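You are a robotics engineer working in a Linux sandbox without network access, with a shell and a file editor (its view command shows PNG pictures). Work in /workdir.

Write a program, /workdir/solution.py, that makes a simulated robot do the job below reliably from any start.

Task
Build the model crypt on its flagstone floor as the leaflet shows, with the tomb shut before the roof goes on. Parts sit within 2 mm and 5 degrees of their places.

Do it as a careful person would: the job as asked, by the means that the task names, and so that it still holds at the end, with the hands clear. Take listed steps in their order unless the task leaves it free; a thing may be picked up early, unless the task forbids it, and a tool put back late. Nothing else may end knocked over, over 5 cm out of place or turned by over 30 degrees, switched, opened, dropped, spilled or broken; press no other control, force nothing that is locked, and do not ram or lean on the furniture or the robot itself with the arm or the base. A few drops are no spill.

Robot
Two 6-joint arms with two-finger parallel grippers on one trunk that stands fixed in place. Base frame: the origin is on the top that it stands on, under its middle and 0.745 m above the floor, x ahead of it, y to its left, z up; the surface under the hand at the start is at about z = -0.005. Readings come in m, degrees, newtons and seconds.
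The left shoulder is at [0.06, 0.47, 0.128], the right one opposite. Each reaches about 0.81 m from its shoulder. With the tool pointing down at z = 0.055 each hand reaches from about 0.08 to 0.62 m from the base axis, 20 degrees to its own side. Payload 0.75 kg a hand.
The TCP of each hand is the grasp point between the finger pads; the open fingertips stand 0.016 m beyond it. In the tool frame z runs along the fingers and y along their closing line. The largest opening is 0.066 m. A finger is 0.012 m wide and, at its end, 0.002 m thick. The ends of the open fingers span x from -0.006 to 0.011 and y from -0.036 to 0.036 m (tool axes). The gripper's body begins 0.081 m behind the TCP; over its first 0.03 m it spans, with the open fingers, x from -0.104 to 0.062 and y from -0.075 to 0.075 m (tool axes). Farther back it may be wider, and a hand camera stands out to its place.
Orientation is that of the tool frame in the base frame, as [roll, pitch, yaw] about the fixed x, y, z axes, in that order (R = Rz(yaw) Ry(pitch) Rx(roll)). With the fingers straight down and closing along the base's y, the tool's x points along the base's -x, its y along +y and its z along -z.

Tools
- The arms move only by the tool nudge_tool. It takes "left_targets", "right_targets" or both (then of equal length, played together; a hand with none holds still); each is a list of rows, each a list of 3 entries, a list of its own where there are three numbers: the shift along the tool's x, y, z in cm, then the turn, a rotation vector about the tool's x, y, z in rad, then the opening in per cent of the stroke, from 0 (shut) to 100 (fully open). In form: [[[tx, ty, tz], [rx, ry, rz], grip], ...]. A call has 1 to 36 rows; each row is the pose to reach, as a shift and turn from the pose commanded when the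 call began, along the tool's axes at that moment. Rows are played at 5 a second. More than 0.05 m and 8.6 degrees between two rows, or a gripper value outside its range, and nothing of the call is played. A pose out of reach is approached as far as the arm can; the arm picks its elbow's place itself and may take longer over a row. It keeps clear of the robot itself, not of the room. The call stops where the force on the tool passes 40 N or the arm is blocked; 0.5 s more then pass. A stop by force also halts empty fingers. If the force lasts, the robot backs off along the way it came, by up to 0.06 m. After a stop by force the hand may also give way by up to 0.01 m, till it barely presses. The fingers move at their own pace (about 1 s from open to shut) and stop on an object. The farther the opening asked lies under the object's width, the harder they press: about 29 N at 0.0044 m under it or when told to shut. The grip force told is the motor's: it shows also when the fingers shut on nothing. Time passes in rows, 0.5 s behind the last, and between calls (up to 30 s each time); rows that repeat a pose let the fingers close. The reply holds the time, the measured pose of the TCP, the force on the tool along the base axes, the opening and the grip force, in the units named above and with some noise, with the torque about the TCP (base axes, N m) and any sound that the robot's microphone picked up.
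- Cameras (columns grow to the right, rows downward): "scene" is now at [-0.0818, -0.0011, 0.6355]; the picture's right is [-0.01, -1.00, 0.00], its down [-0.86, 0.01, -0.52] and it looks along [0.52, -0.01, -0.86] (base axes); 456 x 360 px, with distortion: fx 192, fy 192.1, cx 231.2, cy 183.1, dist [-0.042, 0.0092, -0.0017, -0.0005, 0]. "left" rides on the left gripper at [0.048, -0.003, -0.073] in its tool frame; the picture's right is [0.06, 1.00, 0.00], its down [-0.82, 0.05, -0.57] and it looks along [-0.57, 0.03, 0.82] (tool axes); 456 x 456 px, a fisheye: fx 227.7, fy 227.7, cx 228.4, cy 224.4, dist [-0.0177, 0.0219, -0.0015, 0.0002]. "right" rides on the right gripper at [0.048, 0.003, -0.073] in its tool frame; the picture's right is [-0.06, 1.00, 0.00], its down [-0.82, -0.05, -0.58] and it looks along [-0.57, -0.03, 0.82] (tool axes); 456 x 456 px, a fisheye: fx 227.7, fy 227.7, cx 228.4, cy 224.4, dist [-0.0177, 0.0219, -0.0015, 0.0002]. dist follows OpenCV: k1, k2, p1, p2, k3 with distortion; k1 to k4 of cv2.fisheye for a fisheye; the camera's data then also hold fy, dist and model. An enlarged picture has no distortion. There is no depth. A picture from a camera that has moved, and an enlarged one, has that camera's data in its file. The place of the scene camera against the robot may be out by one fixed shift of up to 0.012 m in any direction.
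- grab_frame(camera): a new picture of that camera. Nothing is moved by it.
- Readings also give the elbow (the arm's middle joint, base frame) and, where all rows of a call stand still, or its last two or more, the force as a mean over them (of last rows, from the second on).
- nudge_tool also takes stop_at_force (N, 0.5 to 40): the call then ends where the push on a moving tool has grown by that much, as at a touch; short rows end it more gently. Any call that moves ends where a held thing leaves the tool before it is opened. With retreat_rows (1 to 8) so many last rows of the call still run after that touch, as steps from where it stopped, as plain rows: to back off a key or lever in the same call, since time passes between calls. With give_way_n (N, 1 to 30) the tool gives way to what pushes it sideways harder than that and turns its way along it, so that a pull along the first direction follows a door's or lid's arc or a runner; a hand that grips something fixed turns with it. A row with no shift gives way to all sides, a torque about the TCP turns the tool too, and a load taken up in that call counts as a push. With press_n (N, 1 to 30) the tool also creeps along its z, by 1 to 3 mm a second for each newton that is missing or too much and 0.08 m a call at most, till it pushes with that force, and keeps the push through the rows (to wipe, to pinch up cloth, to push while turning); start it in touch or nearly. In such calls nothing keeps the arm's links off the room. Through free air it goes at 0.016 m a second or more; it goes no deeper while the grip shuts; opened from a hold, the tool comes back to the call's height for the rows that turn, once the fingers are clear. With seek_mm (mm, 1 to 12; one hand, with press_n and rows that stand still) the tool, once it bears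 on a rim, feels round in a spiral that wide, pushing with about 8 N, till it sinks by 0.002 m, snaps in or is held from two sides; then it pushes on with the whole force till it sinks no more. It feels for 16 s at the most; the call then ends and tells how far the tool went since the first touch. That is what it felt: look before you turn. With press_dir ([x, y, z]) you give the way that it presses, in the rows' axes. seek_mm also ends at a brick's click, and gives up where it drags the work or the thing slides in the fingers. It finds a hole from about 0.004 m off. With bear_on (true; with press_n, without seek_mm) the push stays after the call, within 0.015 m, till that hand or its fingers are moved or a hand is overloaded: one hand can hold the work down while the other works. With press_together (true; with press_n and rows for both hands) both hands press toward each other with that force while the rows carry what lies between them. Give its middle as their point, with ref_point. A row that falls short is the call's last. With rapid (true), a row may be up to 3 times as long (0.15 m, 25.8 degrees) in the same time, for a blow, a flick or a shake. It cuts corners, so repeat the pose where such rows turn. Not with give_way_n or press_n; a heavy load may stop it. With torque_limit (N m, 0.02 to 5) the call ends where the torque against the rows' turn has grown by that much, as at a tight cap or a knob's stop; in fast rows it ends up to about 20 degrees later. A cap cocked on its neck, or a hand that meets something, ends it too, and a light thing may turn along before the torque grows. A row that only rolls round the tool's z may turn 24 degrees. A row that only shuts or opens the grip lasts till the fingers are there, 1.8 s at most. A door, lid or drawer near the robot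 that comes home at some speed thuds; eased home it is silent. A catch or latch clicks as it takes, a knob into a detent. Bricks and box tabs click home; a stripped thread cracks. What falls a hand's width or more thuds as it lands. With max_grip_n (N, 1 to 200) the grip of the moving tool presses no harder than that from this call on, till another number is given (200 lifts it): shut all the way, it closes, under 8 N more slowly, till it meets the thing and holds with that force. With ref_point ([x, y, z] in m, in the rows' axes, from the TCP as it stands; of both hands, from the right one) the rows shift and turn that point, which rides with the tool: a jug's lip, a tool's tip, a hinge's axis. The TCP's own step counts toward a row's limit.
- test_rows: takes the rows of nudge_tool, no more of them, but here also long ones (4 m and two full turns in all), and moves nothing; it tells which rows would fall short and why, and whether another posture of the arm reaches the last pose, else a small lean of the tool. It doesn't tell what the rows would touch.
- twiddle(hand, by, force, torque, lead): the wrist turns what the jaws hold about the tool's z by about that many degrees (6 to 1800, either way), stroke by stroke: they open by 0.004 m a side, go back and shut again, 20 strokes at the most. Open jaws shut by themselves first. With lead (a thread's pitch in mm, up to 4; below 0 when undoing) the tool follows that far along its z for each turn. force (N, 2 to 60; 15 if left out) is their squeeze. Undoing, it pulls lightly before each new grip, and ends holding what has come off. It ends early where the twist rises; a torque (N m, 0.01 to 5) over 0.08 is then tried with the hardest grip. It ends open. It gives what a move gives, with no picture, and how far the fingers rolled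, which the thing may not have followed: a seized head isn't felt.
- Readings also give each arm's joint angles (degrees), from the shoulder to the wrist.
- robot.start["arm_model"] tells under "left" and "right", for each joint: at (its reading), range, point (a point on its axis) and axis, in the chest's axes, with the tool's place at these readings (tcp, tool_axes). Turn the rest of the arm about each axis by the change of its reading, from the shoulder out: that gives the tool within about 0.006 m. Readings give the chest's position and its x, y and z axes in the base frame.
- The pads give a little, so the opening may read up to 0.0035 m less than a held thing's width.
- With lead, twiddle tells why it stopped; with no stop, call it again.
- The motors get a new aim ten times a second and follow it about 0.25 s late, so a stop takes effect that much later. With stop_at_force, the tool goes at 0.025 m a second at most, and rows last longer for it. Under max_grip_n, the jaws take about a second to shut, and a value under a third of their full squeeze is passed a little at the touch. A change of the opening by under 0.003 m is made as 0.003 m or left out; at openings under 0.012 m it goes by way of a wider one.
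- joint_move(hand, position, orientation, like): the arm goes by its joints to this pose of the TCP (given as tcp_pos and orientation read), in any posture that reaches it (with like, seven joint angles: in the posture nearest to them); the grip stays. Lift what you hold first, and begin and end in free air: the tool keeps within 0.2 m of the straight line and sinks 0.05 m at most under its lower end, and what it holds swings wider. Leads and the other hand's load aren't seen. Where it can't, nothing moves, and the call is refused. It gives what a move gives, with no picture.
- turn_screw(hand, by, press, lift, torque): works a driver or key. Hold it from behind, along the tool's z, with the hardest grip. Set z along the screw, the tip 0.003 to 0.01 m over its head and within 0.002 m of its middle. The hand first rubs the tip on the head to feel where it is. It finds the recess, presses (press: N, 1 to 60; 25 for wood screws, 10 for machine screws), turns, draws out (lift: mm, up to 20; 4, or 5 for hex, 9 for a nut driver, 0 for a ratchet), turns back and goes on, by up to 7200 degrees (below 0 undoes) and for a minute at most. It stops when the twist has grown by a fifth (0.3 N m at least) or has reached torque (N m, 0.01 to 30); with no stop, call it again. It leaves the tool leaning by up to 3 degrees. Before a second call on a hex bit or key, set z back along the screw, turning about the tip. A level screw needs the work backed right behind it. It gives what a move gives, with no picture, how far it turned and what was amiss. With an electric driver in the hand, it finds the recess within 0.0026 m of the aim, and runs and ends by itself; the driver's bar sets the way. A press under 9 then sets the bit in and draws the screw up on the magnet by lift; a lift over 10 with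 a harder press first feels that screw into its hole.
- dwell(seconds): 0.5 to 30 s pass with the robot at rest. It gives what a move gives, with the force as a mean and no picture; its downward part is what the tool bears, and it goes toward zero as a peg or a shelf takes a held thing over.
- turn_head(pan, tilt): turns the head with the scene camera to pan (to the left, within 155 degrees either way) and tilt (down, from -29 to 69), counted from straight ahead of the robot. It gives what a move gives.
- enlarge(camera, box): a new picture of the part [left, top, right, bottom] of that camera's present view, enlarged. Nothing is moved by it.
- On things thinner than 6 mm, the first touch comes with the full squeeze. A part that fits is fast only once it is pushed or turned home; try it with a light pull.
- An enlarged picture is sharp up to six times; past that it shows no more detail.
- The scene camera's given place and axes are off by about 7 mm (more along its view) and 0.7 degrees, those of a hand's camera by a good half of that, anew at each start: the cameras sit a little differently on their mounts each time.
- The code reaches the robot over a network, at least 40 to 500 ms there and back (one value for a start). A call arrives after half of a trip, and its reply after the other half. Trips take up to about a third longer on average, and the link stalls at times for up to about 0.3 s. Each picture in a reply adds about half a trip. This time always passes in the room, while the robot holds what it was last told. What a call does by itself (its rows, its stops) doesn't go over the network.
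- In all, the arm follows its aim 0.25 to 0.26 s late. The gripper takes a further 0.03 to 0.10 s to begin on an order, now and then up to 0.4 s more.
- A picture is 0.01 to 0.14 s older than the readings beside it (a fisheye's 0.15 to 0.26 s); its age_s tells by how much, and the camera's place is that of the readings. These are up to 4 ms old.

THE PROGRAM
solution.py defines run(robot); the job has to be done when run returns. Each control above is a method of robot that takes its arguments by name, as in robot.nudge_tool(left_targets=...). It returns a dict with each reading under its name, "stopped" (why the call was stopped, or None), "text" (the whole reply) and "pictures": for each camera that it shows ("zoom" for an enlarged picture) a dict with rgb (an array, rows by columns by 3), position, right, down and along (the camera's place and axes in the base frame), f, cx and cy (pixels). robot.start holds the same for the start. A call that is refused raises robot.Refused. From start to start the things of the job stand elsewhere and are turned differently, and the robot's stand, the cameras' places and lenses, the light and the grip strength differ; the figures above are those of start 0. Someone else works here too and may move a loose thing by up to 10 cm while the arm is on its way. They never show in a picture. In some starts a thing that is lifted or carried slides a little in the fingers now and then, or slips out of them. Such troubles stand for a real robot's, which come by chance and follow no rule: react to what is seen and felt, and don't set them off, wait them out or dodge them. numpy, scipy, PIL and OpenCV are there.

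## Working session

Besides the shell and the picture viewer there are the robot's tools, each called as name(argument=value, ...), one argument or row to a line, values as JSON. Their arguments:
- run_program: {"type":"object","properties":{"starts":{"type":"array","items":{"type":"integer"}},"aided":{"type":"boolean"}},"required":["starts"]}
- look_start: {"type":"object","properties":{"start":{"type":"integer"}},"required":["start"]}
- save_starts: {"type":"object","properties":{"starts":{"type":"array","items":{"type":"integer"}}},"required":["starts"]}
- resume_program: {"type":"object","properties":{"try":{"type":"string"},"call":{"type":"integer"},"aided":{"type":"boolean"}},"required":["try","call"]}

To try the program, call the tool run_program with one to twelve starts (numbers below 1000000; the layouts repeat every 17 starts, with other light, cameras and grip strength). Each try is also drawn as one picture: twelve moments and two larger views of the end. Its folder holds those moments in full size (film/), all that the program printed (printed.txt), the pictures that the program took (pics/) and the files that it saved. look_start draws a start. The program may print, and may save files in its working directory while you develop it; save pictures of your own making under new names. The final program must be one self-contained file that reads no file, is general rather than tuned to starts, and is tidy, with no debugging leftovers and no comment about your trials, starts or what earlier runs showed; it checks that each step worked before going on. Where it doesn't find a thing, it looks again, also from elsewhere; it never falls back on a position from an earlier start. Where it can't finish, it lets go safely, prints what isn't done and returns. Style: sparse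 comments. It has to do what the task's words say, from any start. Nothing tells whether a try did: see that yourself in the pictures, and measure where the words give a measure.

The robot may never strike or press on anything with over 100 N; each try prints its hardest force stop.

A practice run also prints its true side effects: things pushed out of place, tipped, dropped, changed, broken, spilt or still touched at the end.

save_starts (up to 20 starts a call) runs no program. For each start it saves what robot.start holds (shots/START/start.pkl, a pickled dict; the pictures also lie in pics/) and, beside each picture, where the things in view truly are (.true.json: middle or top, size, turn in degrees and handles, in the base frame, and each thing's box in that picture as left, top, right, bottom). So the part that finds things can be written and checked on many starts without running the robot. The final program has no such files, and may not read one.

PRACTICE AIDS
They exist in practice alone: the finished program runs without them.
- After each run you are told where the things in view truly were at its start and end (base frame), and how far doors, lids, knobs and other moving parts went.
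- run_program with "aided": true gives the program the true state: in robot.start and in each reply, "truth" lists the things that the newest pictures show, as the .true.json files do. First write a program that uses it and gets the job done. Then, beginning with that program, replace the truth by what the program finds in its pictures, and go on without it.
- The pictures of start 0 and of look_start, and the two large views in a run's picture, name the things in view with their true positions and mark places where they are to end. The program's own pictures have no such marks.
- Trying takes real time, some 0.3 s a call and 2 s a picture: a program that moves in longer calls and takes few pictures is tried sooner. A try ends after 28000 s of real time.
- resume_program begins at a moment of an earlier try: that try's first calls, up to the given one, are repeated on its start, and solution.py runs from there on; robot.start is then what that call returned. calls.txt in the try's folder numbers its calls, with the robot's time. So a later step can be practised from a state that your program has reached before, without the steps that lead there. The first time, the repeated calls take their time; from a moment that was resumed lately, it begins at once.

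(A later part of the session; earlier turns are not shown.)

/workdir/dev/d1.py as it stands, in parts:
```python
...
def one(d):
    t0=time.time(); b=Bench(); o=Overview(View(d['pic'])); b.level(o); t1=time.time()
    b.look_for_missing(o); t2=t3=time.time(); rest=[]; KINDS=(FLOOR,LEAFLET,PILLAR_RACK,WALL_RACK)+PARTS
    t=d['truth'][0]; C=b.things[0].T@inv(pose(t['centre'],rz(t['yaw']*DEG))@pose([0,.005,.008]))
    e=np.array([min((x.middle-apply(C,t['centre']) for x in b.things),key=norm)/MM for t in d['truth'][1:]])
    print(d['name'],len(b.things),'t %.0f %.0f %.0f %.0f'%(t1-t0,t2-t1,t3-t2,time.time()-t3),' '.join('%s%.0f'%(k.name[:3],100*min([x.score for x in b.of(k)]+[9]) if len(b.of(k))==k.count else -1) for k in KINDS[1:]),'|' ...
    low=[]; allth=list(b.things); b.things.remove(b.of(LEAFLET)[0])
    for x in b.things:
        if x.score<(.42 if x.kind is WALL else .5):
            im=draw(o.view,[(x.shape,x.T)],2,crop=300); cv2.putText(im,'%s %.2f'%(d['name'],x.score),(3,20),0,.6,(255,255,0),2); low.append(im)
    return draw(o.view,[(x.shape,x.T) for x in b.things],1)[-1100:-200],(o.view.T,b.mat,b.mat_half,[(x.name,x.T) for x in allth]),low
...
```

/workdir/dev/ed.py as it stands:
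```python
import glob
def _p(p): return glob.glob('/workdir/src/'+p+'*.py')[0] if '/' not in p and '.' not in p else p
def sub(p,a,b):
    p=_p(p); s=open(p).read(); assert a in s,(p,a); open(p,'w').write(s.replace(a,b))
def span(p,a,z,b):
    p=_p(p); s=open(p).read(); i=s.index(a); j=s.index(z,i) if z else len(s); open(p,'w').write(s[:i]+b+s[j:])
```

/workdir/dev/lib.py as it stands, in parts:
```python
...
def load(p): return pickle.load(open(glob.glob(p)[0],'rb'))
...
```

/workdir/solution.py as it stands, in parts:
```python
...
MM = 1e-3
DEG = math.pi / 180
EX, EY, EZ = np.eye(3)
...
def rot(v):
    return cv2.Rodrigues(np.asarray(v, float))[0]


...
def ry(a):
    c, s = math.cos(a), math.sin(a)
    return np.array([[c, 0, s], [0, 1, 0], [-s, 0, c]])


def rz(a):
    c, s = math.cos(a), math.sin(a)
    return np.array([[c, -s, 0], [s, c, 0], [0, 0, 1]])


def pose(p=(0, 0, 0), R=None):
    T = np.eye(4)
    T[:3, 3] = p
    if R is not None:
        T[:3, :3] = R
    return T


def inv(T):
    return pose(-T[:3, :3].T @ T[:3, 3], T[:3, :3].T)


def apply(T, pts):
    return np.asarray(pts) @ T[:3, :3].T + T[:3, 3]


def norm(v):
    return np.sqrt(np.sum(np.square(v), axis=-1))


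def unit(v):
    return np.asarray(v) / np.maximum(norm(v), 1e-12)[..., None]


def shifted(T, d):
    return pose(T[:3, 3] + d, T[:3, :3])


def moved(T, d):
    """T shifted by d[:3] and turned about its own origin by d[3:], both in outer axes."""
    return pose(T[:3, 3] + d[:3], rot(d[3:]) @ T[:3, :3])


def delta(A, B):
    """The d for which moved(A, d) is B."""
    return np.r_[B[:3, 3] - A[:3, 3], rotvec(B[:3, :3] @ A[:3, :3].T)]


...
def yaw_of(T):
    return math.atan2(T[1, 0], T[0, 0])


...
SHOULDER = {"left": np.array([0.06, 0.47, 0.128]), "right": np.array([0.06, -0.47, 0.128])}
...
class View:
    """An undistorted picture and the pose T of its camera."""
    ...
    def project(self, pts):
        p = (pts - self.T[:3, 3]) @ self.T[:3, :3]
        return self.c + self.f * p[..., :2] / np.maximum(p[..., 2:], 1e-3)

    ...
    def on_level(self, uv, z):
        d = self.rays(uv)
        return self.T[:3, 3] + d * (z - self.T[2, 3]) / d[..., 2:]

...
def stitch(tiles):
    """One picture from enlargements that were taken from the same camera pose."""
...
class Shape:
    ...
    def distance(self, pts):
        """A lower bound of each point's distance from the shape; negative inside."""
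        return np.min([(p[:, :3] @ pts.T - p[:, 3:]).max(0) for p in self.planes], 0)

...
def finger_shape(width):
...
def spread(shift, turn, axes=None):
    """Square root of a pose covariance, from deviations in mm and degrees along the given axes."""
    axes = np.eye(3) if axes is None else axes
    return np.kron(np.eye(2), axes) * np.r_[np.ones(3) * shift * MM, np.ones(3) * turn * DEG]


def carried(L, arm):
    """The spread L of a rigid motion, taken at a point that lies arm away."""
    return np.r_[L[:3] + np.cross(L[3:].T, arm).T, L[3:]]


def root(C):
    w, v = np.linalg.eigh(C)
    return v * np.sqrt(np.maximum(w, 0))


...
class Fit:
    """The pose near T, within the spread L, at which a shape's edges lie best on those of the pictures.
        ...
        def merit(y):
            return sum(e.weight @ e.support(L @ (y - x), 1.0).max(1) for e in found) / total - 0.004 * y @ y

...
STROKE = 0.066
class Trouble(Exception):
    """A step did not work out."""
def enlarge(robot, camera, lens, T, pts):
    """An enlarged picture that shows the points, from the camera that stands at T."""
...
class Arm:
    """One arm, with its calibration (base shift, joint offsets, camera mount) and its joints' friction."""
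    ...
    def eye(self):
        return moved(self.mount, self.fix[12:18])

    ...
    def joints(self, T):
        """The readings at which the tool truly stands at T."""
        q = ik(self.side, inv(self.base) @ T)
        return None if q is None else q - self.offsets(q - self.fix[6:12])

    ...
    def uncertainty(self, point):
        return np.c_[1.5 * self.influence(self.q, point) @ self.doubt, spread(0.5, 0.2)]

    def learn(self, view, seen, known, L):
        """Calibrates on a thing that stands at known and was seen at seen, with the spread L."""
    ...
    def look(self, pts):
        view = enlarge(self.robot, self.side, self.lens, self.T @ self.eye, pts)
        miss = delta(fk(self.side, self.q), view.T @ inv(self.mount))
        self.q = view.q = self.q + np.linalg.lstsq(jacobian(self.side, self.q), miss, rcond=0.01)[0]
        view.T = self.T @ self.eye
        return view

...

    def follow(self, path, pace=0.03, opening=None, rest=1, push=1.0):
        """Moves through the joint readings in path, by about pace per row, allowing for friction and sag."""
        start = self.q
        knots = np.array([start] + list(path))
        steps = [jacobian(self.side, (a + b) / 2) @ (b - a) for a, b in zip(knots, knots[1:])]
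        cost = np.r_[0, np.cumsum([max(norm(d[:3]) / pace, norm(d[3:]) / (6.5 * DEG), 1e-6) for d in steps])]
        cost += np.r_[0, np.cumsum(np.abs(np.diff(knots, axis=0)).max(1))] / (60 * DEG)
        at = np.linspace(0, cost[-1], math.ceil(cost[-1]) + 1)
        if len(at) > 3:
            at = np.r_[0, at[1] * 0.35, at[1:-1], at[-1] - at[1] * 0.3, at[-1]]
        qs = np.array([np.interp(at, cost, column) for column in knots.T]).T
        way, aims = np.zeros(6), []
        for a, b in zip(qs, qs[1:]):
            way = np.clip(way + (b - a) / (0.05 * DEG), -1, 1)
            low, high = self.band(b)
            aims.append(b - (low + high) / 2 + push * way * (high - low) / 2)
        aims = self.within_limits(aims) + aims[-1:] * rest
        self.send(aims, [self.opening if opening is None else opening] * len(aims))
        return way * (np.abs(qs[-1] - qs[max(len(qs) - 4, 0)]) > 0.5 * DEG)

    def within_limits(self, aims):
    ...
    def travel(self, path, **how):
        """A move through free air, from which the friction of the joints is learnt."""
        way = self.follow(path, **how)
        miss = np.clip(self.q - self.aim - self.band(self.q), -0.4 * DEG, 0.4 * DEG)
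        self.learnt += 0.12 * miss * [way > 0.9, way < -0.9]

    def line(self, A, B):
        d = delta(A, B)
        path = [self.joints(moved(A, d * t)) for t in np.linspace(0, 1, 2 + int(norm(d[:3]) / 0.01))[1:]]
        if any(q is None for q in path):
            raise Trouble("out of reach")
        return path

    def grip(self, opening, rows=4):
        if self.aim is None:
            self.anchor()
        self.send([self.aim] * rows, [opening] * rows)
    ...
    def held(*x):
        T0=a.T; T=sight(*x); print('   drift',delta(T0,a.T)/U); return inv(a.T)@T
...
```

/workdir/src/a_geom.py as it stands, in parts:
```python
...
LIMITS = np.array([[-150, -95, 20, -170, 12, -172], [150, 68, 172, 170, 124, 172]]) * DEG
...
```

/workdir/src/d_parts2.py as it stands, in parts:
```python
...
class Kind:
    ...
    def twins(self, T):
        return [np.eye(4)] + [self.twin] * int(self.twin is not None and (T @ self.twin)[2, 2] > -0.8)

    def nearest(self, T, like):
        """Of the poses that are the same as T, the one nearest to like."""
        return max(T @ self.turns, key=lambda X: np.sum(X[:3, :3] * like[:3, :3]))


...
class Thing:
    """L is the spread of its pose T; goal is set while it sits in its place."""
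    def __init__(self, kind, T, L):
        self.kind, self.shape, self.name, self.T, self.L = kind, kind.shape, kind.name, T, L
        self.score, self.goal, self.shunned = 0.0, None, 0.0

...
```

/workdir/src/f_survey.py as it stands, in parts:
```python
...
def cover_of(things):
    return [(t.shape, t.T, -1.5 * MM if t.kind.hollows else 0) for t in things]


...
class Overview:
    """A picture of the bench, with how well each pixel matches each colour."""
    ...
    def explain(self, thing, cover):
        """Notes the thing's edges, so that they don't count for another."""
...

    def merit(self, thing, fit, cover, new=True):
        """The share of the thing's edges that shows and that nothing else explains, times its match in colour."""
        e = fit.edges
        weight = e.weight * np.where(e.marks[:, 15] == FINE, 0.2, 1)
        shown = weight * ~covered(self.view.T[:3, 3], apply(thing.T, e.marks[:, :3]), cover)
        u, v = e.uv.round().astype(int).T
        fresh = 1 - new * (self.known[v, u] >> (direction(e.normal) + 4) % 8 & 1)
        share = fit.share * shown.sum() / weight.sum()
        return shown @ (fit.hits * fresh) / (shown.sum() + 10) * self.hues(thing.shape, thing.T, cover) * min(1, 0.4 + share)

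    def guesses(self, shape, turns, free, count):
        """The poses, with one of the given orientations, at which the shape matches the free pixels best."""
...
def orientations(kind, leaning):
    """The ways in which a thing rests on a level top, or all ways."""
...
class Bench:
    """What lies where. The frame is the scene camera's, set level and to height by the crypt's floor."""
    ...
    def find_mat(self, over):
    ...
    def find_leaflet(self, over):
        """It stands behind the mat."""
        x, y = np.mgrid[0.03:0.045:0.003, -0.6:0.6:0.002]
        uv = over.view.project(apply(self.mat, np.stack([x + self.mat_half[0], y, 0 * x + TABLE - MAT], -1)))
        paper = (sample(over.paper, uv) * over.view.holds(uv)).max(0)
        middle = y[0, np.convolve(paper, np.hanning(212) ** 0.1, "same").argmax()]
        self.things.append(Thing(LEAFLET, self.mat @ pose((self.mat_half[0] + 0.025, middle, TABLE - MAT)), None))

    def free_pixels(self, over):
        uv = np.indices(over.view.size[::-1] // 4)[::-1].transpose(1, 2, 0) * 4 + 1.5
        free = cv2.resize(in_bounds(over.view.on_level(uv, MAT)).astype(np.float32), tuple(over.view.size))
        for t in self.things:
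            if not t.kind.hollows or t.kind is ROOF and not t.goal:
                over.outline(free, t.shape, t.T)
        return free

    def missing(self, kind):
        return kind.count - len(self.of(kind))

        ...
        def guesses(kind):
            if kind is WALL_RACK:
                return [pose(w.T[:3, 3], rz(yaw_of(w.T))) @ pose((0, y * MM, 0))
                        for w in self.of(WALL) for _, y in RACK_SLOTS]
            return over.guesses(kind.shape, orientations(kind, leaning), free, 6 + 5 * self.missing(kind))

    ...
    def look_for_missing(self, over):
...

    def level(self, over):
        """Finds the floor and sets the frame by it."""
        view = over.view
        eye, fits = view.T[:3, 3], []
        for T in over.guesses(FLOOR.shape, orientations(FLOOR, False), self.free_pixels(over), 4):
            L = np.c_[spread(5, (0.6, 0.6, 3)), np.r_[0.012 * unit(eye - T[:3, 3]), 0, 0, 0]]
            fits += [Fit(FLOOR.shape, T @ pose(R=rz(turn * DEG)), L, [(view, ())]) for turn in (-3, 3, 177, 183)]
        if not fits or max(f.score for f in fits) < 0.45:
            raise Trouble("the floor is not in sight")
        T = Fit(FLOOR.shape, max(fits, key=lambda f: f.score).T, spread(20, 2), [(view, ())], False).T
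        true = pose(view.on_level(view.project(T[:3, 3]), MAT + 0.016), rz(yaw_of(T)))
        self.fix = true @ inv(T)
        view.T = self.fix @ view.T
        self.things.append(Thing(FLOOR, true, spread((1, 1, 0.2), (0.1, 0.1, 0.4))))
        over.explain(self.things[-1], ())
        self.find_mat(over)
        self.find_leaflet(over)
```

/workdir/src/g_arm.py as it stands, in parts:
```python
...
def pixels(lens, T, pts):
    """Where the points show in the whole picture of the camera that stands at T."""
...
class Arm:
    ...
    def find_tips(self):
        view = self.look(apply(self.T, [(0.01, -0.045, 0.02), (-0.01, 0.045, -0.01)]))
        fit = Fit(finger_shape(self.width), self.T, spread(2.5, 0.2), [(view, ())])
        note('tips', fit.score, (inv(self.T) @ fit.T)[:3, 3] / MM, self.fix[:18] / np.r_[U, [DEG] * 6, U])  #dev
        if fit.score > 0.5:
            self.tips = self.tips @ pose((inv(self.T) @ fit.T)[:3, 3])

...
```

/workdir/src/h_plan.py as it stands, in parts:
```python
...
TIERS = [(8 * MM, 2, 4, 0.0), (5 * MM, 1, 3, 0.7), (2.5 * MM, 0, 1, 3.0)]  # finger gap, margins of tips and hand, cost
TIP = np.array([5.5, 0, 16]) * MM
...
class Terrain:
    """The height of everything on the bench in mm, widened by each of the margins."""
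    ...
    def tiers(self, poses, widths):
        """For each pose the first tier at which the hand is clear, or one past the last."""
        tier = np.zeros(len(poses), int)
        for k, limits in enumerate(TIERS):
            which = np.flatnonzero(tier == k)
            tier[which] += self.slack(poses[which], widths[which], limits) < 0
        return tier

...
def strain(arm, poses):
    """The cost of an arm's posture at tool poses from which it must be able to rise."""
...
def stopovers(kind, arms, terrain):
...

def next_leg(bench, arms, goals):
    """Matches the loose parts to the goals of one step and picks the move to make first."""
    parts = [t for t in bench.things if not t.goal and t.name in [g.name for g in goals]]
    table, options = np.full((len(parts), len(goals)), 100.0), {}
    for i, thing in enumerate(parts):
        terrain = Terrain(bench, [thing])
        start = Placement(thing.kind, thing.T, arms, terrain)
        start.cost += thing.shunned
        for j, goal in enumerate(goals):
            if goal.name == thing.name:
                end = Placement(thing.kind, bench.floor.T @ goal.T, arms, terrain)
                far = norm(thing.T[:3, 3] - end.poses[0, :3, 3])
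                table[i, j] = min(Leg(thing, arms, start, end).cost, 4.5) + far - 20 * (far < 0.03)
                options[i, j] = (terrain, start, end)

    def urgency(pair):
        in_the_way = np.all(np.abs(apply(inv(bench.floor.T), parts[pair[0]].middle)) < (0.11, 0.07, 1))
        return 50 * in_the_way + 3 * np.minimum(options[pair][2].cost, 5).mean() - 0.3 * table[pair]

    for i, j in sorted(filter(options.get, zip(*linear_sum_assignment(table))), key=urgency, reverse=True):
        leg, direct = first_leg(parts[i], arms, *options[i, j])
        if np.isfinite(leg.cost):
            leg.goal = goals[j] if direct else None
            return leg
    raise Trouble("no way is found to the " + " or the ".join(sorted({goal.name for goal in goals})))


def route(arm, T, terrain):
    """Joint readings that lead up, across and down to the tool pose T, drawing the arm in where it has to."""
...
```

```bash
cd /workdir/dev && python3 - <<'E'
from ed import *
sub('d_parts2',"self.score, self.goal, self.shunned = 0.0, None, 0.0","self.score, self.goal, self.tries = 0.0, None, 0")
sub('h_',"def next_leg(bench, arms, goals):","def next_leg(bench, arms, goals, setbacks=0):")
sub('h_','picks the move to make first."""','picks the move to make first.\n\n    Setbacks vary the choice of grasp.\n    """')
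sub('h_',"        start.cost += thing.shunned\n","        start.cost += min(setbacks, 4) * (np.random.default_rng(setbacks).random(start.cost.shape) > 0.25)\n")
sub('g_',"opening=None, rest=1, push=1.0):","opening=None, wait=0, rest=1):")
sub('g_',"+ push * way *","+ way *")
sub('g_','''        aims = self.within_limits(aims) + aims[-1:] * rest
''','''        aims = self.within_limits(aims) + aims[-1:] * rest
        aims = [self.aim] * wait + aims
''')
sub('f_',"def merit(self, thing, fit, cover, new=True):","def merit(self, thing, fit, cover):")
sub('f_',"fresh = 1 - new * (","fresh = 1 - (")
span('f_',"    def level(self, over):",None,'''    def find_floor(self, over):
        view, fits = over.view, []
        for T in over.guesses(FLOOR.shape, orientations(FLOOR, False), self.free_pixels(over), 4):
            L = np.c_[spread(5, (0.6, 0.6, 3)), np.r_[0.012 * unit(view.T[:3, 3] - T[:3, 3]), 0, 0, 0]]
            fits += [Fit(FLOOR.shape, T @ pose(R=rz(turn * DEG)), L, [(view, ())]) for turn in (-3, 3, 177, 183)]
        if not fits or max(f.score for f in fits) < 0.35:
            raise Trouble("the floor is not in sight")
        return Fit(FLOOR.shape, max(fits, key=lambda f: f.score).T, spread(20, 2), [(view, ())], False).T

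    def move_floor(self, T):
        change = T @ inv(self.floor.T)
        for thing in self.things:
            if thing.goal or thing is self.floor:
                thing.T = change @ thing.T

    def set_up(self, over):
        view, T = over.view, self.find_floor(over)
        level = pose(view.on_level(view.project(T[:3, 3]), MAT + 0.016), rz(yaw_of(T)))
        self.fix = level @ inv(T)
        view.T = self.fix @ view.T
        self.things.append(Thing(FLOOR, level, spread((1.2, 1.2, 0.6), (0.3, 0.3, 0.7))))
        over.explain(self.floor, ())
        self.find_mat(over)
        self.find_leaflet(over)

    def recheck(self, over):
        """Forgets the loose things that are gone from where they were."""
        def around(thing):
            return cover_of(t for t in self.things if t is not thing)

        fit = Fit(FLOOR.shape, self.floor.T, spread((3, 3, 1), (0.3, 0.3, 2)), [(over.view, around(self.floor))])
        note('recheck floor', fit.score, delta(self.floor.T, fit.T) / U)  #dev
        T = fit.T if fit.score > 0.55 else self.find_floor(over)
        self.move_floor(pose(over.view.on_level(over.view.project(T[:3, 3]), MAT + 0.016), rz(yaw_of(T))))
        present = []
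        for thing in [t for t in self.things if t.kind is not LEAFLET]:
            fit = Fit(thing.shape, thing.T, spread(1, 0.5) if thing.goal else spread(2, 2), [(over.view, around(thing))])
            seen = Thing(thing.kind, fit.T, None)
            if thing.goal or thing is self.floor or fit.share < 0.35 or over.merit(seen, fit, around(thing)) > 0.3:
                present.append((thing, seen))
            else:
                note('gone', thing.name, over.merit(seen, fit, around(thing)), fit.share)  #dev
                self.things.remove(thing)
        for thing, seen in present:
            over.explain(seen, around(thing))
''')
sub('/workdir/dev/d1.py','b.level(o)','b.set_up(o)')
E
cat > ../src/i_build.py <<'E'


# ---------------------------------------------------------------- the job

def ball(centre, radius):
    return centre + radius * unit(np.array(list(itertools.product((-1, 0, 1), repeat=3)), float))


def home(arm):
    return pose((0.39, SHOULDER[arm.side][1], 0.22), ry(math.pi))


def misfit(thing, T, ideal):
    """How far the thing at T is from the ideal pose: sideways and upward in mm, and in degrees."""
    ideal = thing.kind.nearest(ideal, T)
    shift = (apply(T, thing.shape.middle) - apply(ideal, thing.shape.middle)) / MM
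    turn = delta(ideal, T)[3:] * (1, 1, thing.kind.fold != ROUND)
    return np.array([norm(shift[:2]), abs(shift[2]), norm(turn) / DEG])


class Builder:
    def __init__(self, robot):
        self.robot, self.bench = robot, Bench()
        self.arms = [Arm(robot, side) for side in SHOULDER]
        self.lens, self.inspected = None, None

    # getting about

    def move(self, arm, T, opening=None):
        for other in self.arms:
            if other is not arm:
                self.park(other)
        arm.travel(route(arm, T, Terrain(self.bench, [arm.held])), opening=opening)

    def park(self, arm):
        if norm(arm.T[:3, 3] - home(arm)[:3, 3]) > 0.04:
            arm.travel(route(arm, home(arm), Terrain(self.bench, [arm.held])))

    def viewpoint(self, arm, target, distance, swing=0, tilt=20, roll=0):
        """A tool pose from which the hand's camera sees the target, tilted as near to tilt as the arm allows."""
        out = target - SHOULDER[arm.side]
        tilts = sorted(range(0, 61, 5), key=lambda t: abs(t - tilt))
        turns = [rz(math.atan2(out[1], out[0]) + swing * DEG) @ ry((180 - t) * DEG) @ rz(roll * DEG) for t in tilts]
        poses = np.array([pose(target - R @ (arm.eye[:3, 3] + distance * unit((-0.3, 0, 0.95))), R) for R in turns])
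        q = arm.joints(poses)
        room = np.minimum(q - LIMITS[0] - (0, 0, 20 * DEG, 0, 0, 0), LIMITS[1] - q).min(1)
        slack = Terrain(self.bench, [arm.held]).slack(poses, STROKE, (0, 5, 5, 0))
        return poses[np.argmax(np.minimum(room, 0.05) + 20 * np.minimum(slack, 0.01))]

    # seeing

    def survey(self):
        """Looks over the whole bench with the scene camera."""
        for arm in self.arms:
            self.park(arm)
        if self.lens is None:
            self.robot.turn_head(pan=0, tilt=58)
            self.robot.dwell(seconds=0.5)
            self.lens = self.robot.grab_frame(camera="scene")["pictures"]["scene"]
        pts = np.mgrid[-0.01:0.65:0.02, -0.6:0.61:0.02, 0:1].reshape(3, -1).T
        uv = pixels(self.lens, View(self.lens).T, pts[np.abs(pts[:, 1]) < 0.36 + pts[:, 0]])
        stride = np.array(self.lens["rgb"].shape[1::-1]) / 6.6
        cells = np.unique((uv - uv.min(0)) // stride, axis=0)
        view = View(stitch([enlarge(self.robot, "scene", self.lens, uv.min(0) + (cell + 0.5) * stride, 1 / 5.8)
                            for cell in cells]))
        view.T = self.bench.fix @ view.T
        over = Overview(view)
        if self.bench.things:
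            self.bench.recheck(over)
        else:
            self.bench.set_up(over)
        self.bench.look_for_missing(over)
        keep('survey', view, self, None)  #dev
        note('survey', len(cells), {k.name: self.bench.missing(k) for k in PARTS + (WALL_RACK, PILLAR_RACK) if self.bench.missing(k)}, [(t.name, round(float(t.score), 2)) for t in self.bench.things if 0 < t.score < .45 and not t.goal])  #dev

    def calibrate(self, arm):
        """Learns where the hand truly is by looking at the floor from several sides."""
        floor, rng = self.bench.floor, np.random.default_rng(0)
        for swing, tilt, roll in ((0, 20, 0), (-15, 30, 70), (10, 30, 150), (15, 30, -70), (0, 45, -10),
                                  (0, 10, 40), (-10, 35, -40), (20, 25, 20)):
            self.move(arm, self.viewpoint(arm, floor.T[:3, 3], 0.25 if arm.sightings else 0.28, swing, tilt, roll))
            view = arm.look(ball(floor.T[:3, 3], 0.13))
            sights, L = [(view, self.cover(arm, floor))], root(arm.uncertainty(floor.T[:3, 3]) @ arm.uncertainty(floor.T[:3, 3]).T)
            starts = [floor.T] + [moved(floor.T, 0.7 * L @ rng.normal(size=6)) for _ in range(6 + 24 * (len(arm.sightings) < 2))]
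            fit = max((Fit(FLOOR.shape, T, L / 2, sights) for T in starts), key=lambda f: f.score)
            starts = [fit.T @ pose((i * 19.6 * MM, j * 19.4 * MM, 0)) for i, j in itertools.product((-1, 0, 1), repeat=2)]
            fit = max((Fit(FLOOR.shape, T, spread(5, 2), sights, False) for T in starts), key=lambda f: f.score)
            note('cal', arm.side, fit.score, delta(floor.T, fit.T) / U)  #dev
            if fit.score > 0.45:
                arm.learn(view, fit.T, floor.T, fit.L)
            if len(arm.sightings) >= 5:
                return arm.find_tips()
        raise Trouble("the %s hand does not see the floor" % arm.side)

    def cover(self, arm, subject):
        if arm.held:
            arm.held.T = arm.T @ arm.hold
        return cover_of(t for t in self.bench.things if t is not subject) + [(finger_shape(arm.width), arm.T, 0.7 * MM)]

    def sight(self, arm, view, thing, T=None, L=None):
        T = thing.T if T is None else T
        L = np.c_[thing.L, arm.uncertainty(T[:3, 3])] if L is None else carried(L, -T[:3, :3] @ thing.shape.middle)
        return Fit(thing.shape, T, root(L @ L.T), [(view, self.cover(arm, thing))])

    def identify(self, arm, view, thing):
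        """Measures a loose part afresh, which may lean or lie the other way round."""
        fit = self.sight(arm, view, thing)
        first = fit.score  #dev
        if fit.score < 0.5 or thing.T[2, 2] < 0.9:
            heading = rz(math.atan2(*thing.T[1::-1, 2]))
            for axis, angle in itertools.product(heading.T[:2], (-28, -14, 0, 14, 28)):
                T = pose(thing.middle, rot(axis * angle * DEG) @ thing.T[:3, :3]) @ pose(-thing.shape.middle)
                fit = max(fit, self.sight(arm, view, thing, T, spread(4, 6)), key=lambda f: f.score + 0.01 * (f is fit))
        fits = [self.sight(arm, view, thing, fit.T @ twin, spread(1.5, 3)) for twin in thing.kind.twins(fit.T)]
        fit = max(fits, key=lambda f: f.score)
        note('identify', thing.name, first, [round(float(f.score), 2) for f in fits], fit.share, delta(thing.T, fit.T) / U, keep('identify', view, self, arm, thing, fit.T))  #dev
        if fit.score < 0.33 or fit.share < 0.2:
            self.bench.things.remove(thing)
            raise Trouble("the %s is not where it was" % thing.name)
        thing.T, thing.L = fit.T, np.c_[2 * fit.L, spread(0.7, 1)]

    def check_neighbours(self, arm, view, thing):
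        for other in self.bench.things:
            if other is not thing and not other.goal and other.kind not in (FLOOR, LEAFLET):
                if other.shape.distance(apply(inv(other.T), [thing.middle]))[0] < 0.05:
                    fit = self.sight(arm, view, other)
                    note('  neighbour', other.name, fit.score, fit.share, delta(other.T, fit.T) / U)  #dev
                    if fit.score > 0.42 and fit.share > 0.25:
                        other.T = fit.T

    def check_floor(self, arm, view):
        floor = self.bench.floor
        fit = self.sight(arm, view, floor)
        if fit.score < 0.5:
            fit = max(fit, self.sight(arm, view, floor, L=spread((4, 4, 1), (0.4, 0.4, 2))),
                      key=lambda f: f.score + 0.05 * (f is fit))
        note('  floor', fit.score, fit.share, delta(floor.T, fit.T) / U)  #dev
        if fit.score > 0.35:
            self.bench.move_floor(fit.T)
        elif fit.share > 0.04:
            raise Trouble("the floor is not where it was")

    def check_hold(self, arm, view):
        """Measures how the part sits in the fingers."""
        thing, T = arm.held, arm.T @ arm.hold
        if arm.width < 4 * MM:
            raise Trouble("the %s slipped out" % thing.name)
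        fits = [Fit(thing.shape, T, carried(spread(*size, arm.T[:3, :3]), T[:3, 3] - apply(arm.T, TIP)),
                    [(view, self.cover(arm, thing))])
                for size in (((1.2, 0.7, 1.2), (1.5, 2.5, 1.5)), ((4, 0.7, 4), (1.5, 8, 1.5)))]
        fit = max(fits, key=lambda f: f.score + 0.02 * (f is fits[0]))
        note('  hold', [round(float(f.score), 2) for f in fits], fit.share, delta(arm.hold, inv(arm.T) @ fit.T) / U, norm(fit.L) / U, keep('hold', view, self, arm, thing, fit.T))  #dev
        if fit.score < 0.28:
            raise Trouble("the %s sits badly in the fingers" % thing.name)
        arm.hold = inv(arm.T) @ fit.T

    def check_seated(self, arm, view, thing):
        """Measures a part that is meant to sit in its place; returns its misfit, or None if it isn't seen."""
        ideal = thing.kind.nearest(self.bench.floor.T @ thing.goal.T, thing.T)
        snug = self.sight(arm, view, thing, ideal, spread((0.8, 0.8, 0.25), (0.7, 0.7, 2.5)))
        free = self.sight(arm, view, thing, L=spread(2, 3.5))
        fit = free if free.score > snug.score + 0.04 else snug
        note('  seated', thing.name, snug.score, free.score, fit.share, misfit(thing, fit.T, ideal), delta(ideal, free.T) / U)  #dev
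        if fit.share < 0.15:
            return misfit(thing, thing.T, ideal)
        if fit.score > 0.28:
            thing.T = fit.T
            return misfit(thing, fit.T, ideal)

    def inspect(self):
        """Looks over the crypt, and takes parts that are out of place for loose again."""
        centre = apply(self.bench.floor.T, (0, 0, 0.04))
        arm = min(self.arms, key=lambda a: norm(a.T[:3, 3] - centre))
        self.move(arm, self.viewpoint(arm, centre, 0.21), STROKE)
        view = arm.look(ball(centre, 0.115))
        self.check_floor(arm, view)
        placed = [t for t in self.bench.things if t.goal]
        for thing in placed:
            off = self.check_seated(arm, view, thing)
            if not any(thing.goal in t.goal.hosts for t in placed) and (off is None or np.any(off > (2.5, 3, 7))):
                note('INSPECT', thing.name, off)  #dev
        keep('inspect', view, self, arm)  #dev

    # handling

    def settle(self, arm, T, within):
        """Brings the tool down onto the pose T in free air."""
        for _ in range(3):
            above = shifted(T, EZ * 2.5 * MM)
            arm.travel(arm.line(arm.T, above) + arm.line(above, T), 0.4, pace=0.006)
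            miss = arm.T[:3, 3] - T[:3, 3]
            note('  settle', delta(T, arm.T) / U)  #dev
            if norm(miss * (1, 1, 0.4)) < within:
                break

    def lower(self, arm, T, entry):
        """Sinks toward the tool pose T until the part bears on something; returns how far above T that is."""
        height = level = arm.T[2, 3] - T[2, 3]
        while level > -9 * MM and height - level < (2 if height < MM else 4) * MM:
            step = 10 * MM if height < entry - 5 * MM else 6 * MM
            level = min(level - 2 * MM, max(height - step, -2.5 * MM))
            arm.follow(arm.line(arm.T, shifted(T, EZ * level)), pace=0.003)
            height = arm.T[2, 3] - T[2, 3]
            note('  lower', level / MM, delta(T, arm.T) / U)  #dev
        return height

    def pick(self, leg):
        """Takes hold of the part; returns False if a close look calls for another plan."""
        arm, thing, widths = leg.arm, leg.thing, np.array([leg.width])
        thing.T = leg.start
        planned = thing.T @ leg.G
        planned_tier = Terrain(self.bench, [thing]).tiers(planned[None], widths)[0]
        rise = np.clip(0.012 - Terrain(self.bench).slack(planned[None], STROKE, (0, 3, 3, 0))[0], 0.04, 0.1)
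        self.move(arm, shifted(planned, EZ * rise), STROKE)
        view = arm.look(ball(thing.middle, thing.shape.radius + 0.015))
        self.identify(arm, view, thing)
        self.check_neighbours(arm, view, thing)
        T = thing.T @ leg.G
        tier, change = Terrain(self.bench, [thing]).tiers(T[None], widths)[0], delta(planned, T)
        if tier > max(planned_tier, 1) or norm(change[3:]) > 10 * DEG or not np.isfinite(strain(arm, T[None])[0]):
            return False
        above = shifted(T, EZ * (arm.T[2, 3] - T[2, 3] - 5 * MM))
        near = shifted(T, EZ * (apply(thing.T, thing.shape.vertices)[:, 2].max() - apply(T, TIP)[2] + 0.007) * (tier > 0))
        arm.travel(arm.line(arm.T, above) + arm.line(above, near), pace=0.012, wait=2,
                   opening=min(leg.width + 2 * TIERS[tier][0], STROKE))
        if tier:
            self.settle(arm, shifted(near, -EZ * 4 * MM), MM)
            arm.follow(arm.line(arm.T, T), pace=0.006)
        fit = self.sight(arm, arm.look(ball(thing.middle, thing.shape.radius)), thing)
        note('  down', tier, fit.score, delta(thing.T, fit.T) / U, delta(T, arm.T) / U)  #dev
        if fit.score < 0.28:
            raise Trouble("the %s is not between the fingers" % thing.name)
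        if norm((fit.T @ leg.G - arm.T)[:3, 3]) > 2 * MM:
            arm.follow(arm.line(arm.T, pose((fit.T @ leg.G)[:3, 3], T[:3, :3])), pace=0.004)
        error = delta(pose(TIP), inv(arm.T) @ fit.T @ leg.G @ pose(TIP))
        arm.grip(0, 4)
        note('  grip', arm.width / MM, error / U)  #dev
        if not -4.5 * MM < arm.width - leg.width < 1.5 * MM:
            raise Trouble("the fingers did not close on the " + thing.name)
        arm.held, arm.hold = thing, moved(pose(TIP), error * (1, 0, 1, 0, 1, 0)) @ pose(-TIP) @ inv(leg.G)
        return True

    def bring(self, arm, end, height):
        """Carries the part to this height above the pose end, and looks at it there."""
        self.move(arm, shifted(end @ inv(arm.hold), EZ * height))
        return self.look_below(arm, end)

    def look_below(self, arm, end):
        shape = arm.held.shape
        view = arm.look(np.r_[apply(arm.T @ arm.hold, shape.vertices), ball(end[:3, 3], shape.radius + 0.025)])
        self.check_hold(arm, view)
        return view

    def guided(self, goal, thing):
        """The goal's pose, shifted and turned to suit the parts that take the thing."""
        floor = self.bench.floor.T
        ideal = thing.kind.nearest(floor @ goal.T, thing.T)
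        meant, found = [], []
        for host in (t for t in self.bench.things if t.goal in goal.hosts):
            place = host.kind.nearest(floor @ host.goal.T, host.T)
            pts = [(0, 0, 0.056)] if host.kind is PILLAR else apply(inv(place), ball(ideal[:3, 3], 0.02))
            meant += list(apply(place, pts))
            found += list(apply(host.T, pts))
        if not meant:
            return ideal
        a, b = meant - np.mean(meant, 0), found - np.mean(found, 0)
        turn = np.cross(a, b)[:, 2].sum() / (np.sum(a[:, :2] ** 2) + 1e-9)
        return moved(ideal, np.r_[(np.mean(found, 0) - np.mean(meant, 0))[:2], 0, 0, 0, turn])

    def insert(self, arm, goal, end):
        thing, height = arm.held, goal.entry
        view = self.bring(arm, end, goal.entry + 0.012)
        for attempt in range(10):
            if attempt % 2 == 0:
                view = self.look_below(arm, end) if attempt else view
                self.check_floor(arm, view)
            end = self.guided(goal, thing)
            T = end @ inv(arm.hold)
            if Terrain(self.bench, [thing]).slack(T[None], arm.width + MM, (0, 0, 0, 0))[0] < -3 * MM:
                raise Trouble("the %s slid too far in the fingers" % thing.name)
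            T = shifted(T, rz(2.4 * attempt) @ EX * 0.5 * MM * math.sqrt(max(attempt - 1, 0)))
            if height > goal.entry - 3 * MM:
                self.settle(arm, shifted(T, EZ * (goal.entry + 2.5 * MM)), 1.1 * MM)
            else:
                arm.follow(arm.line(arm.T, shifted(T, EZ * (height + 2 * MM))), pace=0.003)
            height = self.lower(arm, T, goal.entry)
            if height < 1.6 * MM:
                note('INSERTED', thing.name, attempt + 1)  #dev
                return
        raise Trouble("the %s does not go in" % thing.name)

    def release(self, arm):
        thing, T = arm.held, arm.T
        thing.T, thing.L = T @ arm.hold, spread(1.5, 3)
        tier = min(Terrain(self.bench, [thing]).tiers(shifted(T, 2 * MM * EZ)[None], np.array([arm.width + MM]))[0], 2)
        arm.follow([arm.q], rest=0)
        arm.held = None
        arm.grip(min(arm.width + MM + 2 * TIERS[tier][0], STROKE), 3)
        arm.travel(arm.line(arm.T, shifted(T, 0.045 * EZ)), pace=0.01)

    def carry_out(self, leg):
        arm, thing = leg.arm, leg.thing
        note('LEG', arm.side, thing.name, 'to', leg.goal and leg.goal.T[:3, 3] / MM, leg.cost, np.arccos(-np.array([(X @ leg.G)[2, 2] for X in (leg.start, leg.end)]).clip(-1, 1)) / DEG)  #dev
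        if not self.pick(leg):
            return False
        if not leg.goal:
            self.set_down(arm, leg.end)
            return False
        self.insert(arm, leg.goal, leg.end)
        self.release(arm)
        view = arm.look(ball(thing.middle, thing.shape.radius + 0.025))
        self.check_floor(arm, view)
        thing.goal, thing.tries = leg.goal, thing.tries + 1
        off = self.check_seated(arm, view, thing)
        keep('seated', view, self, arm, thing, thing.T)  #dev
        if off is None or np.any(off > np.array((1.7, 1.8, 4)) * (1 if thing.tries < 3 else 1.3)):
            thing.goal = None
            note('REDO', thing.name, off)  #dev
        return bool(thing.goal)

    def set_down(self, arm, end):
        self.bring(arm, end, 0.015)
        T = end @ inv(arm.hold)
        self.settle(arm, shifted(T, 4 * MM * EZ), 3 * MM)
        self.lower(arm, T, 0)
        self.release(arm)

    def empty(self, arm):
        """Puts what the hand holds down in a free place and opens the fingers."""
        thing = arm.held
        if thing and arm.width < 4 * MM:
            arm.held = None
            self.bench.things.remove(thing)
        elif thing:
            terrain = Terrain(self.bench, [thing])
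            ends = np.concatenate([p.poses for p in stopovers(thing.kind, [arm], terrain)])
            tools = ends @ inv(arm.hold)
            cost = strain(arm, tools) + 3 * tools[:, 2, 2] + 4.0 ** terrain.tiers(tools, np.full(len(tools), arm.width))
            T = tools[cost.argmin()]
            self.move(arm, shifted(T, 0.015 * EZ))
            self.lower(arm, T, 0)
            self.release(arm)
        elif arm.opening < arm.width - MM:
            arm.grip(min(arm.width + 0.01, STROKE))

    # the whole

    def open_goals(self):
        done = [t.goal for t in self.bench.things]
        return [goal for goal in GOALS if goal not in done]

    def advance(self, setbacks):
        """Makes one move of the leaflet's first unfinished step; tells whether a part got into its place."""
        todo = self.open_goals()
        goals = [goal for step in STEPS for goal in step if todo[0] in step and goal in todo]
        if goals[0].name == "roof" and self.inspected is not goals[0]:
            self.inspected = goals[0]
            self.inspect()
            return False
        return self.carry_out(next_leg(self.bench, self.arms, goals, setbacks))

    def build(self):
        setbacks, idle, upset = 0, 0, True
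        while self.open_goals() and idle < 12:
            idle += 1
            try:
                if upset:
                    for arm in self.arms:
                        self.empty(arm)
                    self.survey()
                    upset = False
                for arm in self.arms[::-1]:
                    if len(arm.sightings) < 5:
                        self.calibrate(arm)
                checkpoint(self)  #dev
                if self.advance(max(setbacks - 1, 0)):
                    setbacks = idle = 0
            except (Trouble, self.robot.Refused) as trouble:
                print("Looking again:", trouble)
                setbacks, upset = setbacks + 1, True
        self.inspect()


def run(robot):
    builder = Builder(robot)
    builder = resumed(builder, robot)  #dev
    try:
        builder.build()
    finally:
        for arm in builder.arms:
            builder.empty(arm)
            builder.park(arm)
    left = builder.open_goals()
    print("Not done: " + ", ".join(goal.name for goal in left) if left else "The crypt is built.")
    print(' ' * 2000)  #dev
E
cat > ../src/z_dev.py <<'E'


import pickle, time, os  #dev
np.set_printoptions(linewidth=220, suppress=True, precision=1)  #dev
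U = np.r_[[MM] * 3, [DEG] * 3]  #dev
DEV = {'n': 0, 'b': None, 'cp': 0}  #dev
def clock():  #dev
    return max(a.reply['clock'] for a in DEV['b'].arms) if DEV['b'] else 0  #dev
def note(*a):  #dev
    print('%.0f' % clock(), *['%.2f' % x if isinstance(x, (float, np.floating)) else '[' + ' '.join('%.1f' % v for v in x) + ']' if isinstance(x, np.ndarray) else x for x in a], flush=True)  #dev
def keep(tag, view, b, arm, thing=None, T=None):  #dev
    DEV['n'] += 1  #dev
    pickle.dump(dict(tag=tag, view=dict(view.__dict__, soft=None), things=[(t.name, t.T, t is thing, bool(t.goal)) for t in b.bench.things], T=T, mat=(b.bench.mat, b.bench.mat_half), tool=arm and arm.T, width=arm and arm.width), open('k%03d.pkl' % DEV['n'], 'wb'))  #dev
    return 'k%d' % DEV['n']  #dev
def checkpoint(b):  #dev
    arms = [{k: v for k, v in a.__dict__.items() if k not in ('robot', 'reply')} for a in b.arms]  #dev
    things = [(t.kind.name, t.name, t.T, t.L, GOALS.index(t.goal) if t.goal else None) for t in b.bench.things]  #dev
    pickle.dump((arms, things, dict(b.bench.__dict__, things=[]), b.lens), open('cp%07.1f.pkl' % clock(), 'wb'))  #dev
def resumed(b, robot, path=None):  #dev
    DEV['b'] = b  #dev
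    if path or robot.start['clock'] > 1:  #dev
        arms, things, bench, b.lens = pickle.load(open(path or '/workdir/dev/resume.pkl', 'rb'))  #dev
        for a, d in zip(b.arms, arms): a.__dict__.update(d)  #dev
        b.bench.__dict__.update(bench)  #dev
        for kind, name, T, L, goal in things:  #dev
            t = Thing({k.name: k for k in PARTS + (FLOOR, LEAFLET, PILLAR_RACK, WALL_RACK)}[kind], T, L)  #dev
            t.name, t.shape, t.goal = name, WALL_SHAPES.get(name, t.shape), None if goal is None else GOALS[goal]  #dev
            b.bench.things.append(t)  #dev
    return b  #dev
E
cd /workdir; cat src/*.py > solution.py; python3 -c "import solution"
```

```text
(no output)
```

run_program(
  starts=[103,102],
)

```text
start 103: the program crashed; ended at 777 s after 568 calls; force stops 0; side effects: none; picture: runs/014_start103/film.png
truly, at the start (base frame, m): crypt floor middle [0.4, 0.037, 0.016], turned 175.0 degrees; crypt pillar middle [0.173, 0.158, 0.034], turned 29.0 degrees; crypt pillar middle [0.177, 0.294, 0.034], turned -71.0 degrees; crypt pillar middle [0.139, 0.19, 0.009], turned -53.0 degrees; crypt pillar middle [0.283, 0.328, 0.05], turned -91.0 degrees; crypt pillar middle [0.256, 0.161, 0.043], turned 33.0 degrees; crypt pillar middle [0.221, 0.095, 0.043], turned 101.0 degrees; plain wall middle [0.465, 0.252, 0.041], turned -91.0 degrees; window wall middle [0.325, -0.175, 0.041], turned -91.0 degrees; window wall middle [0.415, 0.253, 0.041], turned -91.0 degrees; plain wall middle [0.275, -0.173, 0.041], turned -91.0 degrees; barred wall middle [0.365, 0.255, 0.041], turned -91.0 degrees; door wall middle [0.225, -0.172, 0.041], turned -91.0 degrees; stone tomb middle [0.319, 0.408, 0.018], turned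 -68.0 degrees; tomb lid middle [0.46, 0.387, 0.017], turned -15.0 degrees; stone well middle [0.208, 0.4, 0.019], turned -24.0 degrees
truly, at the end (base frame, m): crypt floor middle [0.4, 0.037, 0.016], turned 175.0 degrees; crypt pillar middle [0.396, -0.009, 0.051], turned -5.0 degrees; crypt pillar middle [0.323, 0.078, 0.051], turned -96.0 degrees; crypt pillar middle [0.316, -0.002, 0.051], turned 86.0 degrees; crypt pillar middle [0.403, 0.071, 0.051], turned 175.0 degrees; crypt pillar middle [0.483, 0.065, 0.051], turned 84.0 degrees; crypt pillar middle [0.476, -0.015, 0.051], turned 86.0 degrees; plain wall middle [0.436, -0.012, 0.051], turned 176.0 degrees; window wall middle [0.48, 0.025, 0.051], turned -95.0 degrees; window wall middle [0.357, -0.005, 0.051], turned -4.0 degrees; plain wall middle [0.32, 0.038, 0.051], turned -95.0 degrees; barred wall middle [0.085, 0.154, 0.026], turned -90.0 degrees; door wall middle [0.225, -0.172, 0.041], turned -91.0 degrees; stone tomb middle [0.44, 0.028, 0.03], turned -5.0 degrees; tomb lid middle [0.44, 0.027, 0.043], turned 176.0 degrees; stone well middle [0.36, 0.034, 0.031], turned 11.0 degrees
 1.6 0.2] [0.2 0.2 0.2 0.2 0.2 0.1] k53
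683   floor 0.15 0.36 [2.0 -1.3 -1.8 0.3 0.3 1.0]
Looking again: the floor is not where it was
691   lower 8.99 [0.7 1.2 8.5 0.0 0.1 -0.1]
693   lower 2.46 [0.8 1.3 1.8 -0.0 0.1 0.0]
694   lower -2.50 [0.8 0.6 -0.5 -0.3 0.1 0.1]
696   lower -4.50 [0.9 -1.5 -0.8 -0.8 0.1 0.1]
705 recheck floor 0.16 [1.6 -7.2 -0.2 -0.2 0.1 -0.4]
Looking again: the floor is not in sight
705 recheck floor 0.16 [1.5 -7.1 0.1 -0.2 -0.0 -0.4]
Looking again: the floor is not in sight
705 recheck floor 0.16 [1.4 -7.2 0.0 -0.2 -0.0 -0.5]
705 survey 15 {} [('barred wall', 0.43)]
705 LEG left barred wall to [-40.0 -40.0 0.0] 1.26 [20.8 0.0]
718 identify barred wall 0.57 [0.58] 1.00 [0.2 1.1 0.3 1.1 -0.2 0.2] k55
722   down 0 0.58 [0.5 0.0 0.1 -0.6 -0.2 0.1] [-1.7 0.9 -1.0 -0.1 0.2 -0.6]
725   grip 8.90 [-1.0 -0.5 0.9 -0.1 -0.7 0.2]
730   hold [0.56, 0.55] 0.90 [0.4 -0.8 1.2 0.9 0.8 0.8] [0.3 0.1 0.2 0.1 0.2 0.2] k56
730   floor 0.09 0.33 [1.3 -1.0 1.1 -0.0 0.0 0.7]
Looking again: the floor is not where it was
738   lower 9.22 [0.3 0.7 8.7 -0.0 -0.3 -0.1]
740   lower 2.74 [0.6 0.7 2.4 0.1 -0.2 -0.2]
741   lower -2.50 [0.9 0.9 -0.9 -0.1 -0.2 -0.1]
743   lower -4.50 [0.2 -1.4 -1.2 -0.7 -0.1 -0.1]
752 recheck floor 0.10 [-1.3 0.1 -0.3 0.0 0.1 0.4]
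Looking again: the floor is not in sight
752 recheck floor 0.10 [-0.8 2.0 0.2 -0.1 -0.1 -1.0]
Looking again: the floor is not in sight
752 recheck floor 0.11 [3.9 -2.5 0.1 -0.1 0.1 -1.1]
Looking again: the floor is not in sight
752 recheck floor 0.09 [2.9 0.3 0.3 0.0 0.0 0.5]
Looking again: the floor is not in sight
752 recheck floor 0.10 [3.9 -2.5 0.0 -0.1 0.1 -1.3]
Looking again: the floor is not in sight
752 recheck floor 0.10 [-1.0 0.4 -0.5 0.1 0.2 0.5]
Looking again: the floor is not in sight
773   floor 0.09 0.69 [-0.1 -0.7 0.3 -0.1 -0.2 -0.0]
Traceback (most recent call last):
  File "solution.py", line 1876, in run
    builder.build()
    ~~~~~~~~~~~~~^^
  File "solution.py", line 1869, in build
    self.inspect()
    ~~~~~~~~~~~~^^
  File "solution.py", line 1664, in inspect
    self.check_floor(arm, view)
    ~~~~~~~~~~~~~~~~^^^^^^^^^^^
  File "solution.py", line 1629, in check_floor
    raise Trouble("the floor is not where it was")
<run_path>.Trouble: the floor is not where it was

start 102: the program crashed; ended at 791 s after 618 calls; force stops 0; side effects: none; picture: runs/014_start102/film.png
truly, at the start (base frame, m): crypt floor middle [0.428, 0.026, 0.008], turned 89.0 degrees; crypt pillar middle [0.286, 0.022, 0.036], turned 66.0 degrees; crypt pillar middle [0.143, 0.215, 0.001], turned -32.0 degrees; crypt pillar middle [0.24, -0.036, 0.036], turned -88.0 degrees; crypt pillar middle [0.282, 0.321, 0.043], turned -88.0 degrees; crypt pillar middle [0.24, 0.136, 0.01], turned 36.0 degrees; crypt pillar middle [0.184, 0.104, 0.027], turned 97.0 degrees; plain wall middle [0.467, 0.255, 0.033], turned -88.0 degrees; window wall middle [0.351, -0.179, 0.033], turned -88.0 degrees; window wall middle [0.418, 0.254, 0.033], turned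 -88.0 degrees; plain wall middle [0.301, -0.18, 0.033], turned -88.0 degrees; barred wall middle [0.368, 0.252, 0.033], turned -88.0 degrees; door wall middle [0.251, -0.182, 0.033], turned -88.0 degrees; stone tomb middle [0.323, 0.386, 0.01], turned -88.0 degrees; tomb lid middle [0.47, 0.43, 0.01], turned -170.0 degrees; stone well middle [0.099, 0.324, 0.002], turned 124.0 degrees
truly, at the end (base frame, m): crypt floor middle [0.428, 0.025, 0.008], turned 89.0 degrees; crypt pillar middle [0.461, -0.055, 0.044], turned 88.0 degrees; crypt pillar middle [0.463, 0.025, 0.044], turned 88.0 degrees; crypt pillar middle [0.381, -0.054, 0.044], turned -91.0 degrees; crypt pillar middle [0.465, 0.105, 0.044], turned -92.0 degrees; crypt pillar middle [0.383, 0.026, 0.044], turned 178.0 degrees; crypt pillar middle [0.385, 0.107, 0.044], turned 90.0 degrees; plain wall middle [0.251, 0.109, 0.027], turned -60.0 degrees; window wall middle [0.141, -0.272, 0.018], turned 60.0 degrees; window wall middle [0.384, 0.066, 0.043], turned -91.0 degrees; plain wall middle [0.382, -0.013, 0.043], turned -92.0 degrees; barred wall middle [0.367, 0.252, 0.033], turned -88.0 degrees; door wall middle [0.25, -0.182, 0.033], turned -88.0 degrees; stone tomb middle [0.422, -0.014, 0.022], turned 90.0 degrees; tomb lid middle [0.422, -0.014, 0.036], turned -90.0 degrees; stone well middle [0.423, 0.066, 0.023], turned 74.0 degrees
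 0.0 -0.1 -0.0]
671   lower -2.50 [1.0 -0.9 -1.2 -0.1 -0.2 -0.0]
673   lower -4.50 [1.0 -0.9 -1.3 -0.1 -0.2 -0.0]
682 recheck floor 0.13 [-0.8 -2.6 0.2 0.1 0.1 -0.4]
682 survey 23 {} [('barred wall', 0.45)]
682 LEG right window wall to [-80.0 0.0 0.0] 1.42 [29.4 0.0]
692 identify window wall 0.53 [0.53] 1.00 [-0.8 1.5 0.8 2.5 0.8 -0.3] k52
692   neighbour wall rack 0.92 0.57 [0.5 -0.0 -0.7 0.0 -0.1 -0.2]
696   down 0 0.50 [0.8 0.9 -0.4 0.8 -0.6 0.1] [0.0 0.8 0.7 -0.2 -0.3 0.1]
698   grip 9.40 [-0.8 0.2 0.5 -0.2 1.0 -0.3]
710   hold [0.48, 0.48] 0.98 [2.2 -0.1 1.4 0.0 3.0 0.3] [0.3 1.1 0.2 1.2 0.4 0.2] k53
710   floor 0.17 0.15 [-4.4 4.5 -0.6 0.4 0.0 0.6]
Looking again: the floor is not where it was
720   lower 9.59 [0.9 1.1 9.6 0.4 -0.1 0.3]
721   lower 3.61 [0.4 1.6 3.7 0.4 -0.0 0.1]
723   lower -2.30 [0.7 1.9 1.2 0.4 -0.1 -0.1]
724   lower -4.30 [0.6 1.9 1.1 0.3 -0.1 -0.2]
733 recheck floor 0.13 [3.8 4.3 0.8 0.0 -0.4 1.5]
733 survey 23 {} [('barred wall', 0.45)]
Looking again: no way is found to the plain wall or the window wall
733 recheck floor 0.13 [-6.4 -1.1 -0.8 0.1 0.1 0.5]
733 survey 23 {} [('barred wall', 0.45)]
Looking again: no way is found to the plain wall or the window wall
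733 recheck floor 0.08 [-2.0 -4.2 -0.1 -0.4 -0.1 -1.4]
Looking again: the floor is not in sight
733 recheck floor 0.07 [-2.4 1.8 -0.1 -0.4 -0.1 -1.4]
Looking again: the floor is not in sight
733 recheck floor 0.09 [-5.9 0.5 -1.0 -0.7 -0.2 -2.1]
Looking again: the floor is not in sight
733 recheck floor 0.08 [-4.3 2.0 -0.1 -0.5 0.1 -1.7]
Looking again: the floor is not in sight
733 recheck floor 0.07 [-2.2 -2.5 0.1 -0.5 -0.0 -1.5]
Looking again: the floor is not in sight
733 recheck floor 0.07 [-1.7 -0.8 -0.6 -0.4 0.1 -1.3]
Looking again: the floor is not in sight
786   floor 0.25 0.14 [-8.7 1.6 -0.2 -0.9 -0.3 -2.7]
Traceback (most recent call last):
  File "solution.py", line 1876, in run
    builder.build()
    ~~~~~~~~~~~~~^^
  File "solution.py", line 1869, in build
    self.inspect()
    ~~~~~~~~~~~~^^
  File "solution.py", line 1664, in inspect
    self.check_floor(arm, view)
    ~~~~~~~~~~~~~~~~^^^^^^^^^^^
  File "solution.py", line 1629, in check_floor
    raise Trouble("the floor is not where it was")
<run_path>.Trouble: the floor is not where it was
```

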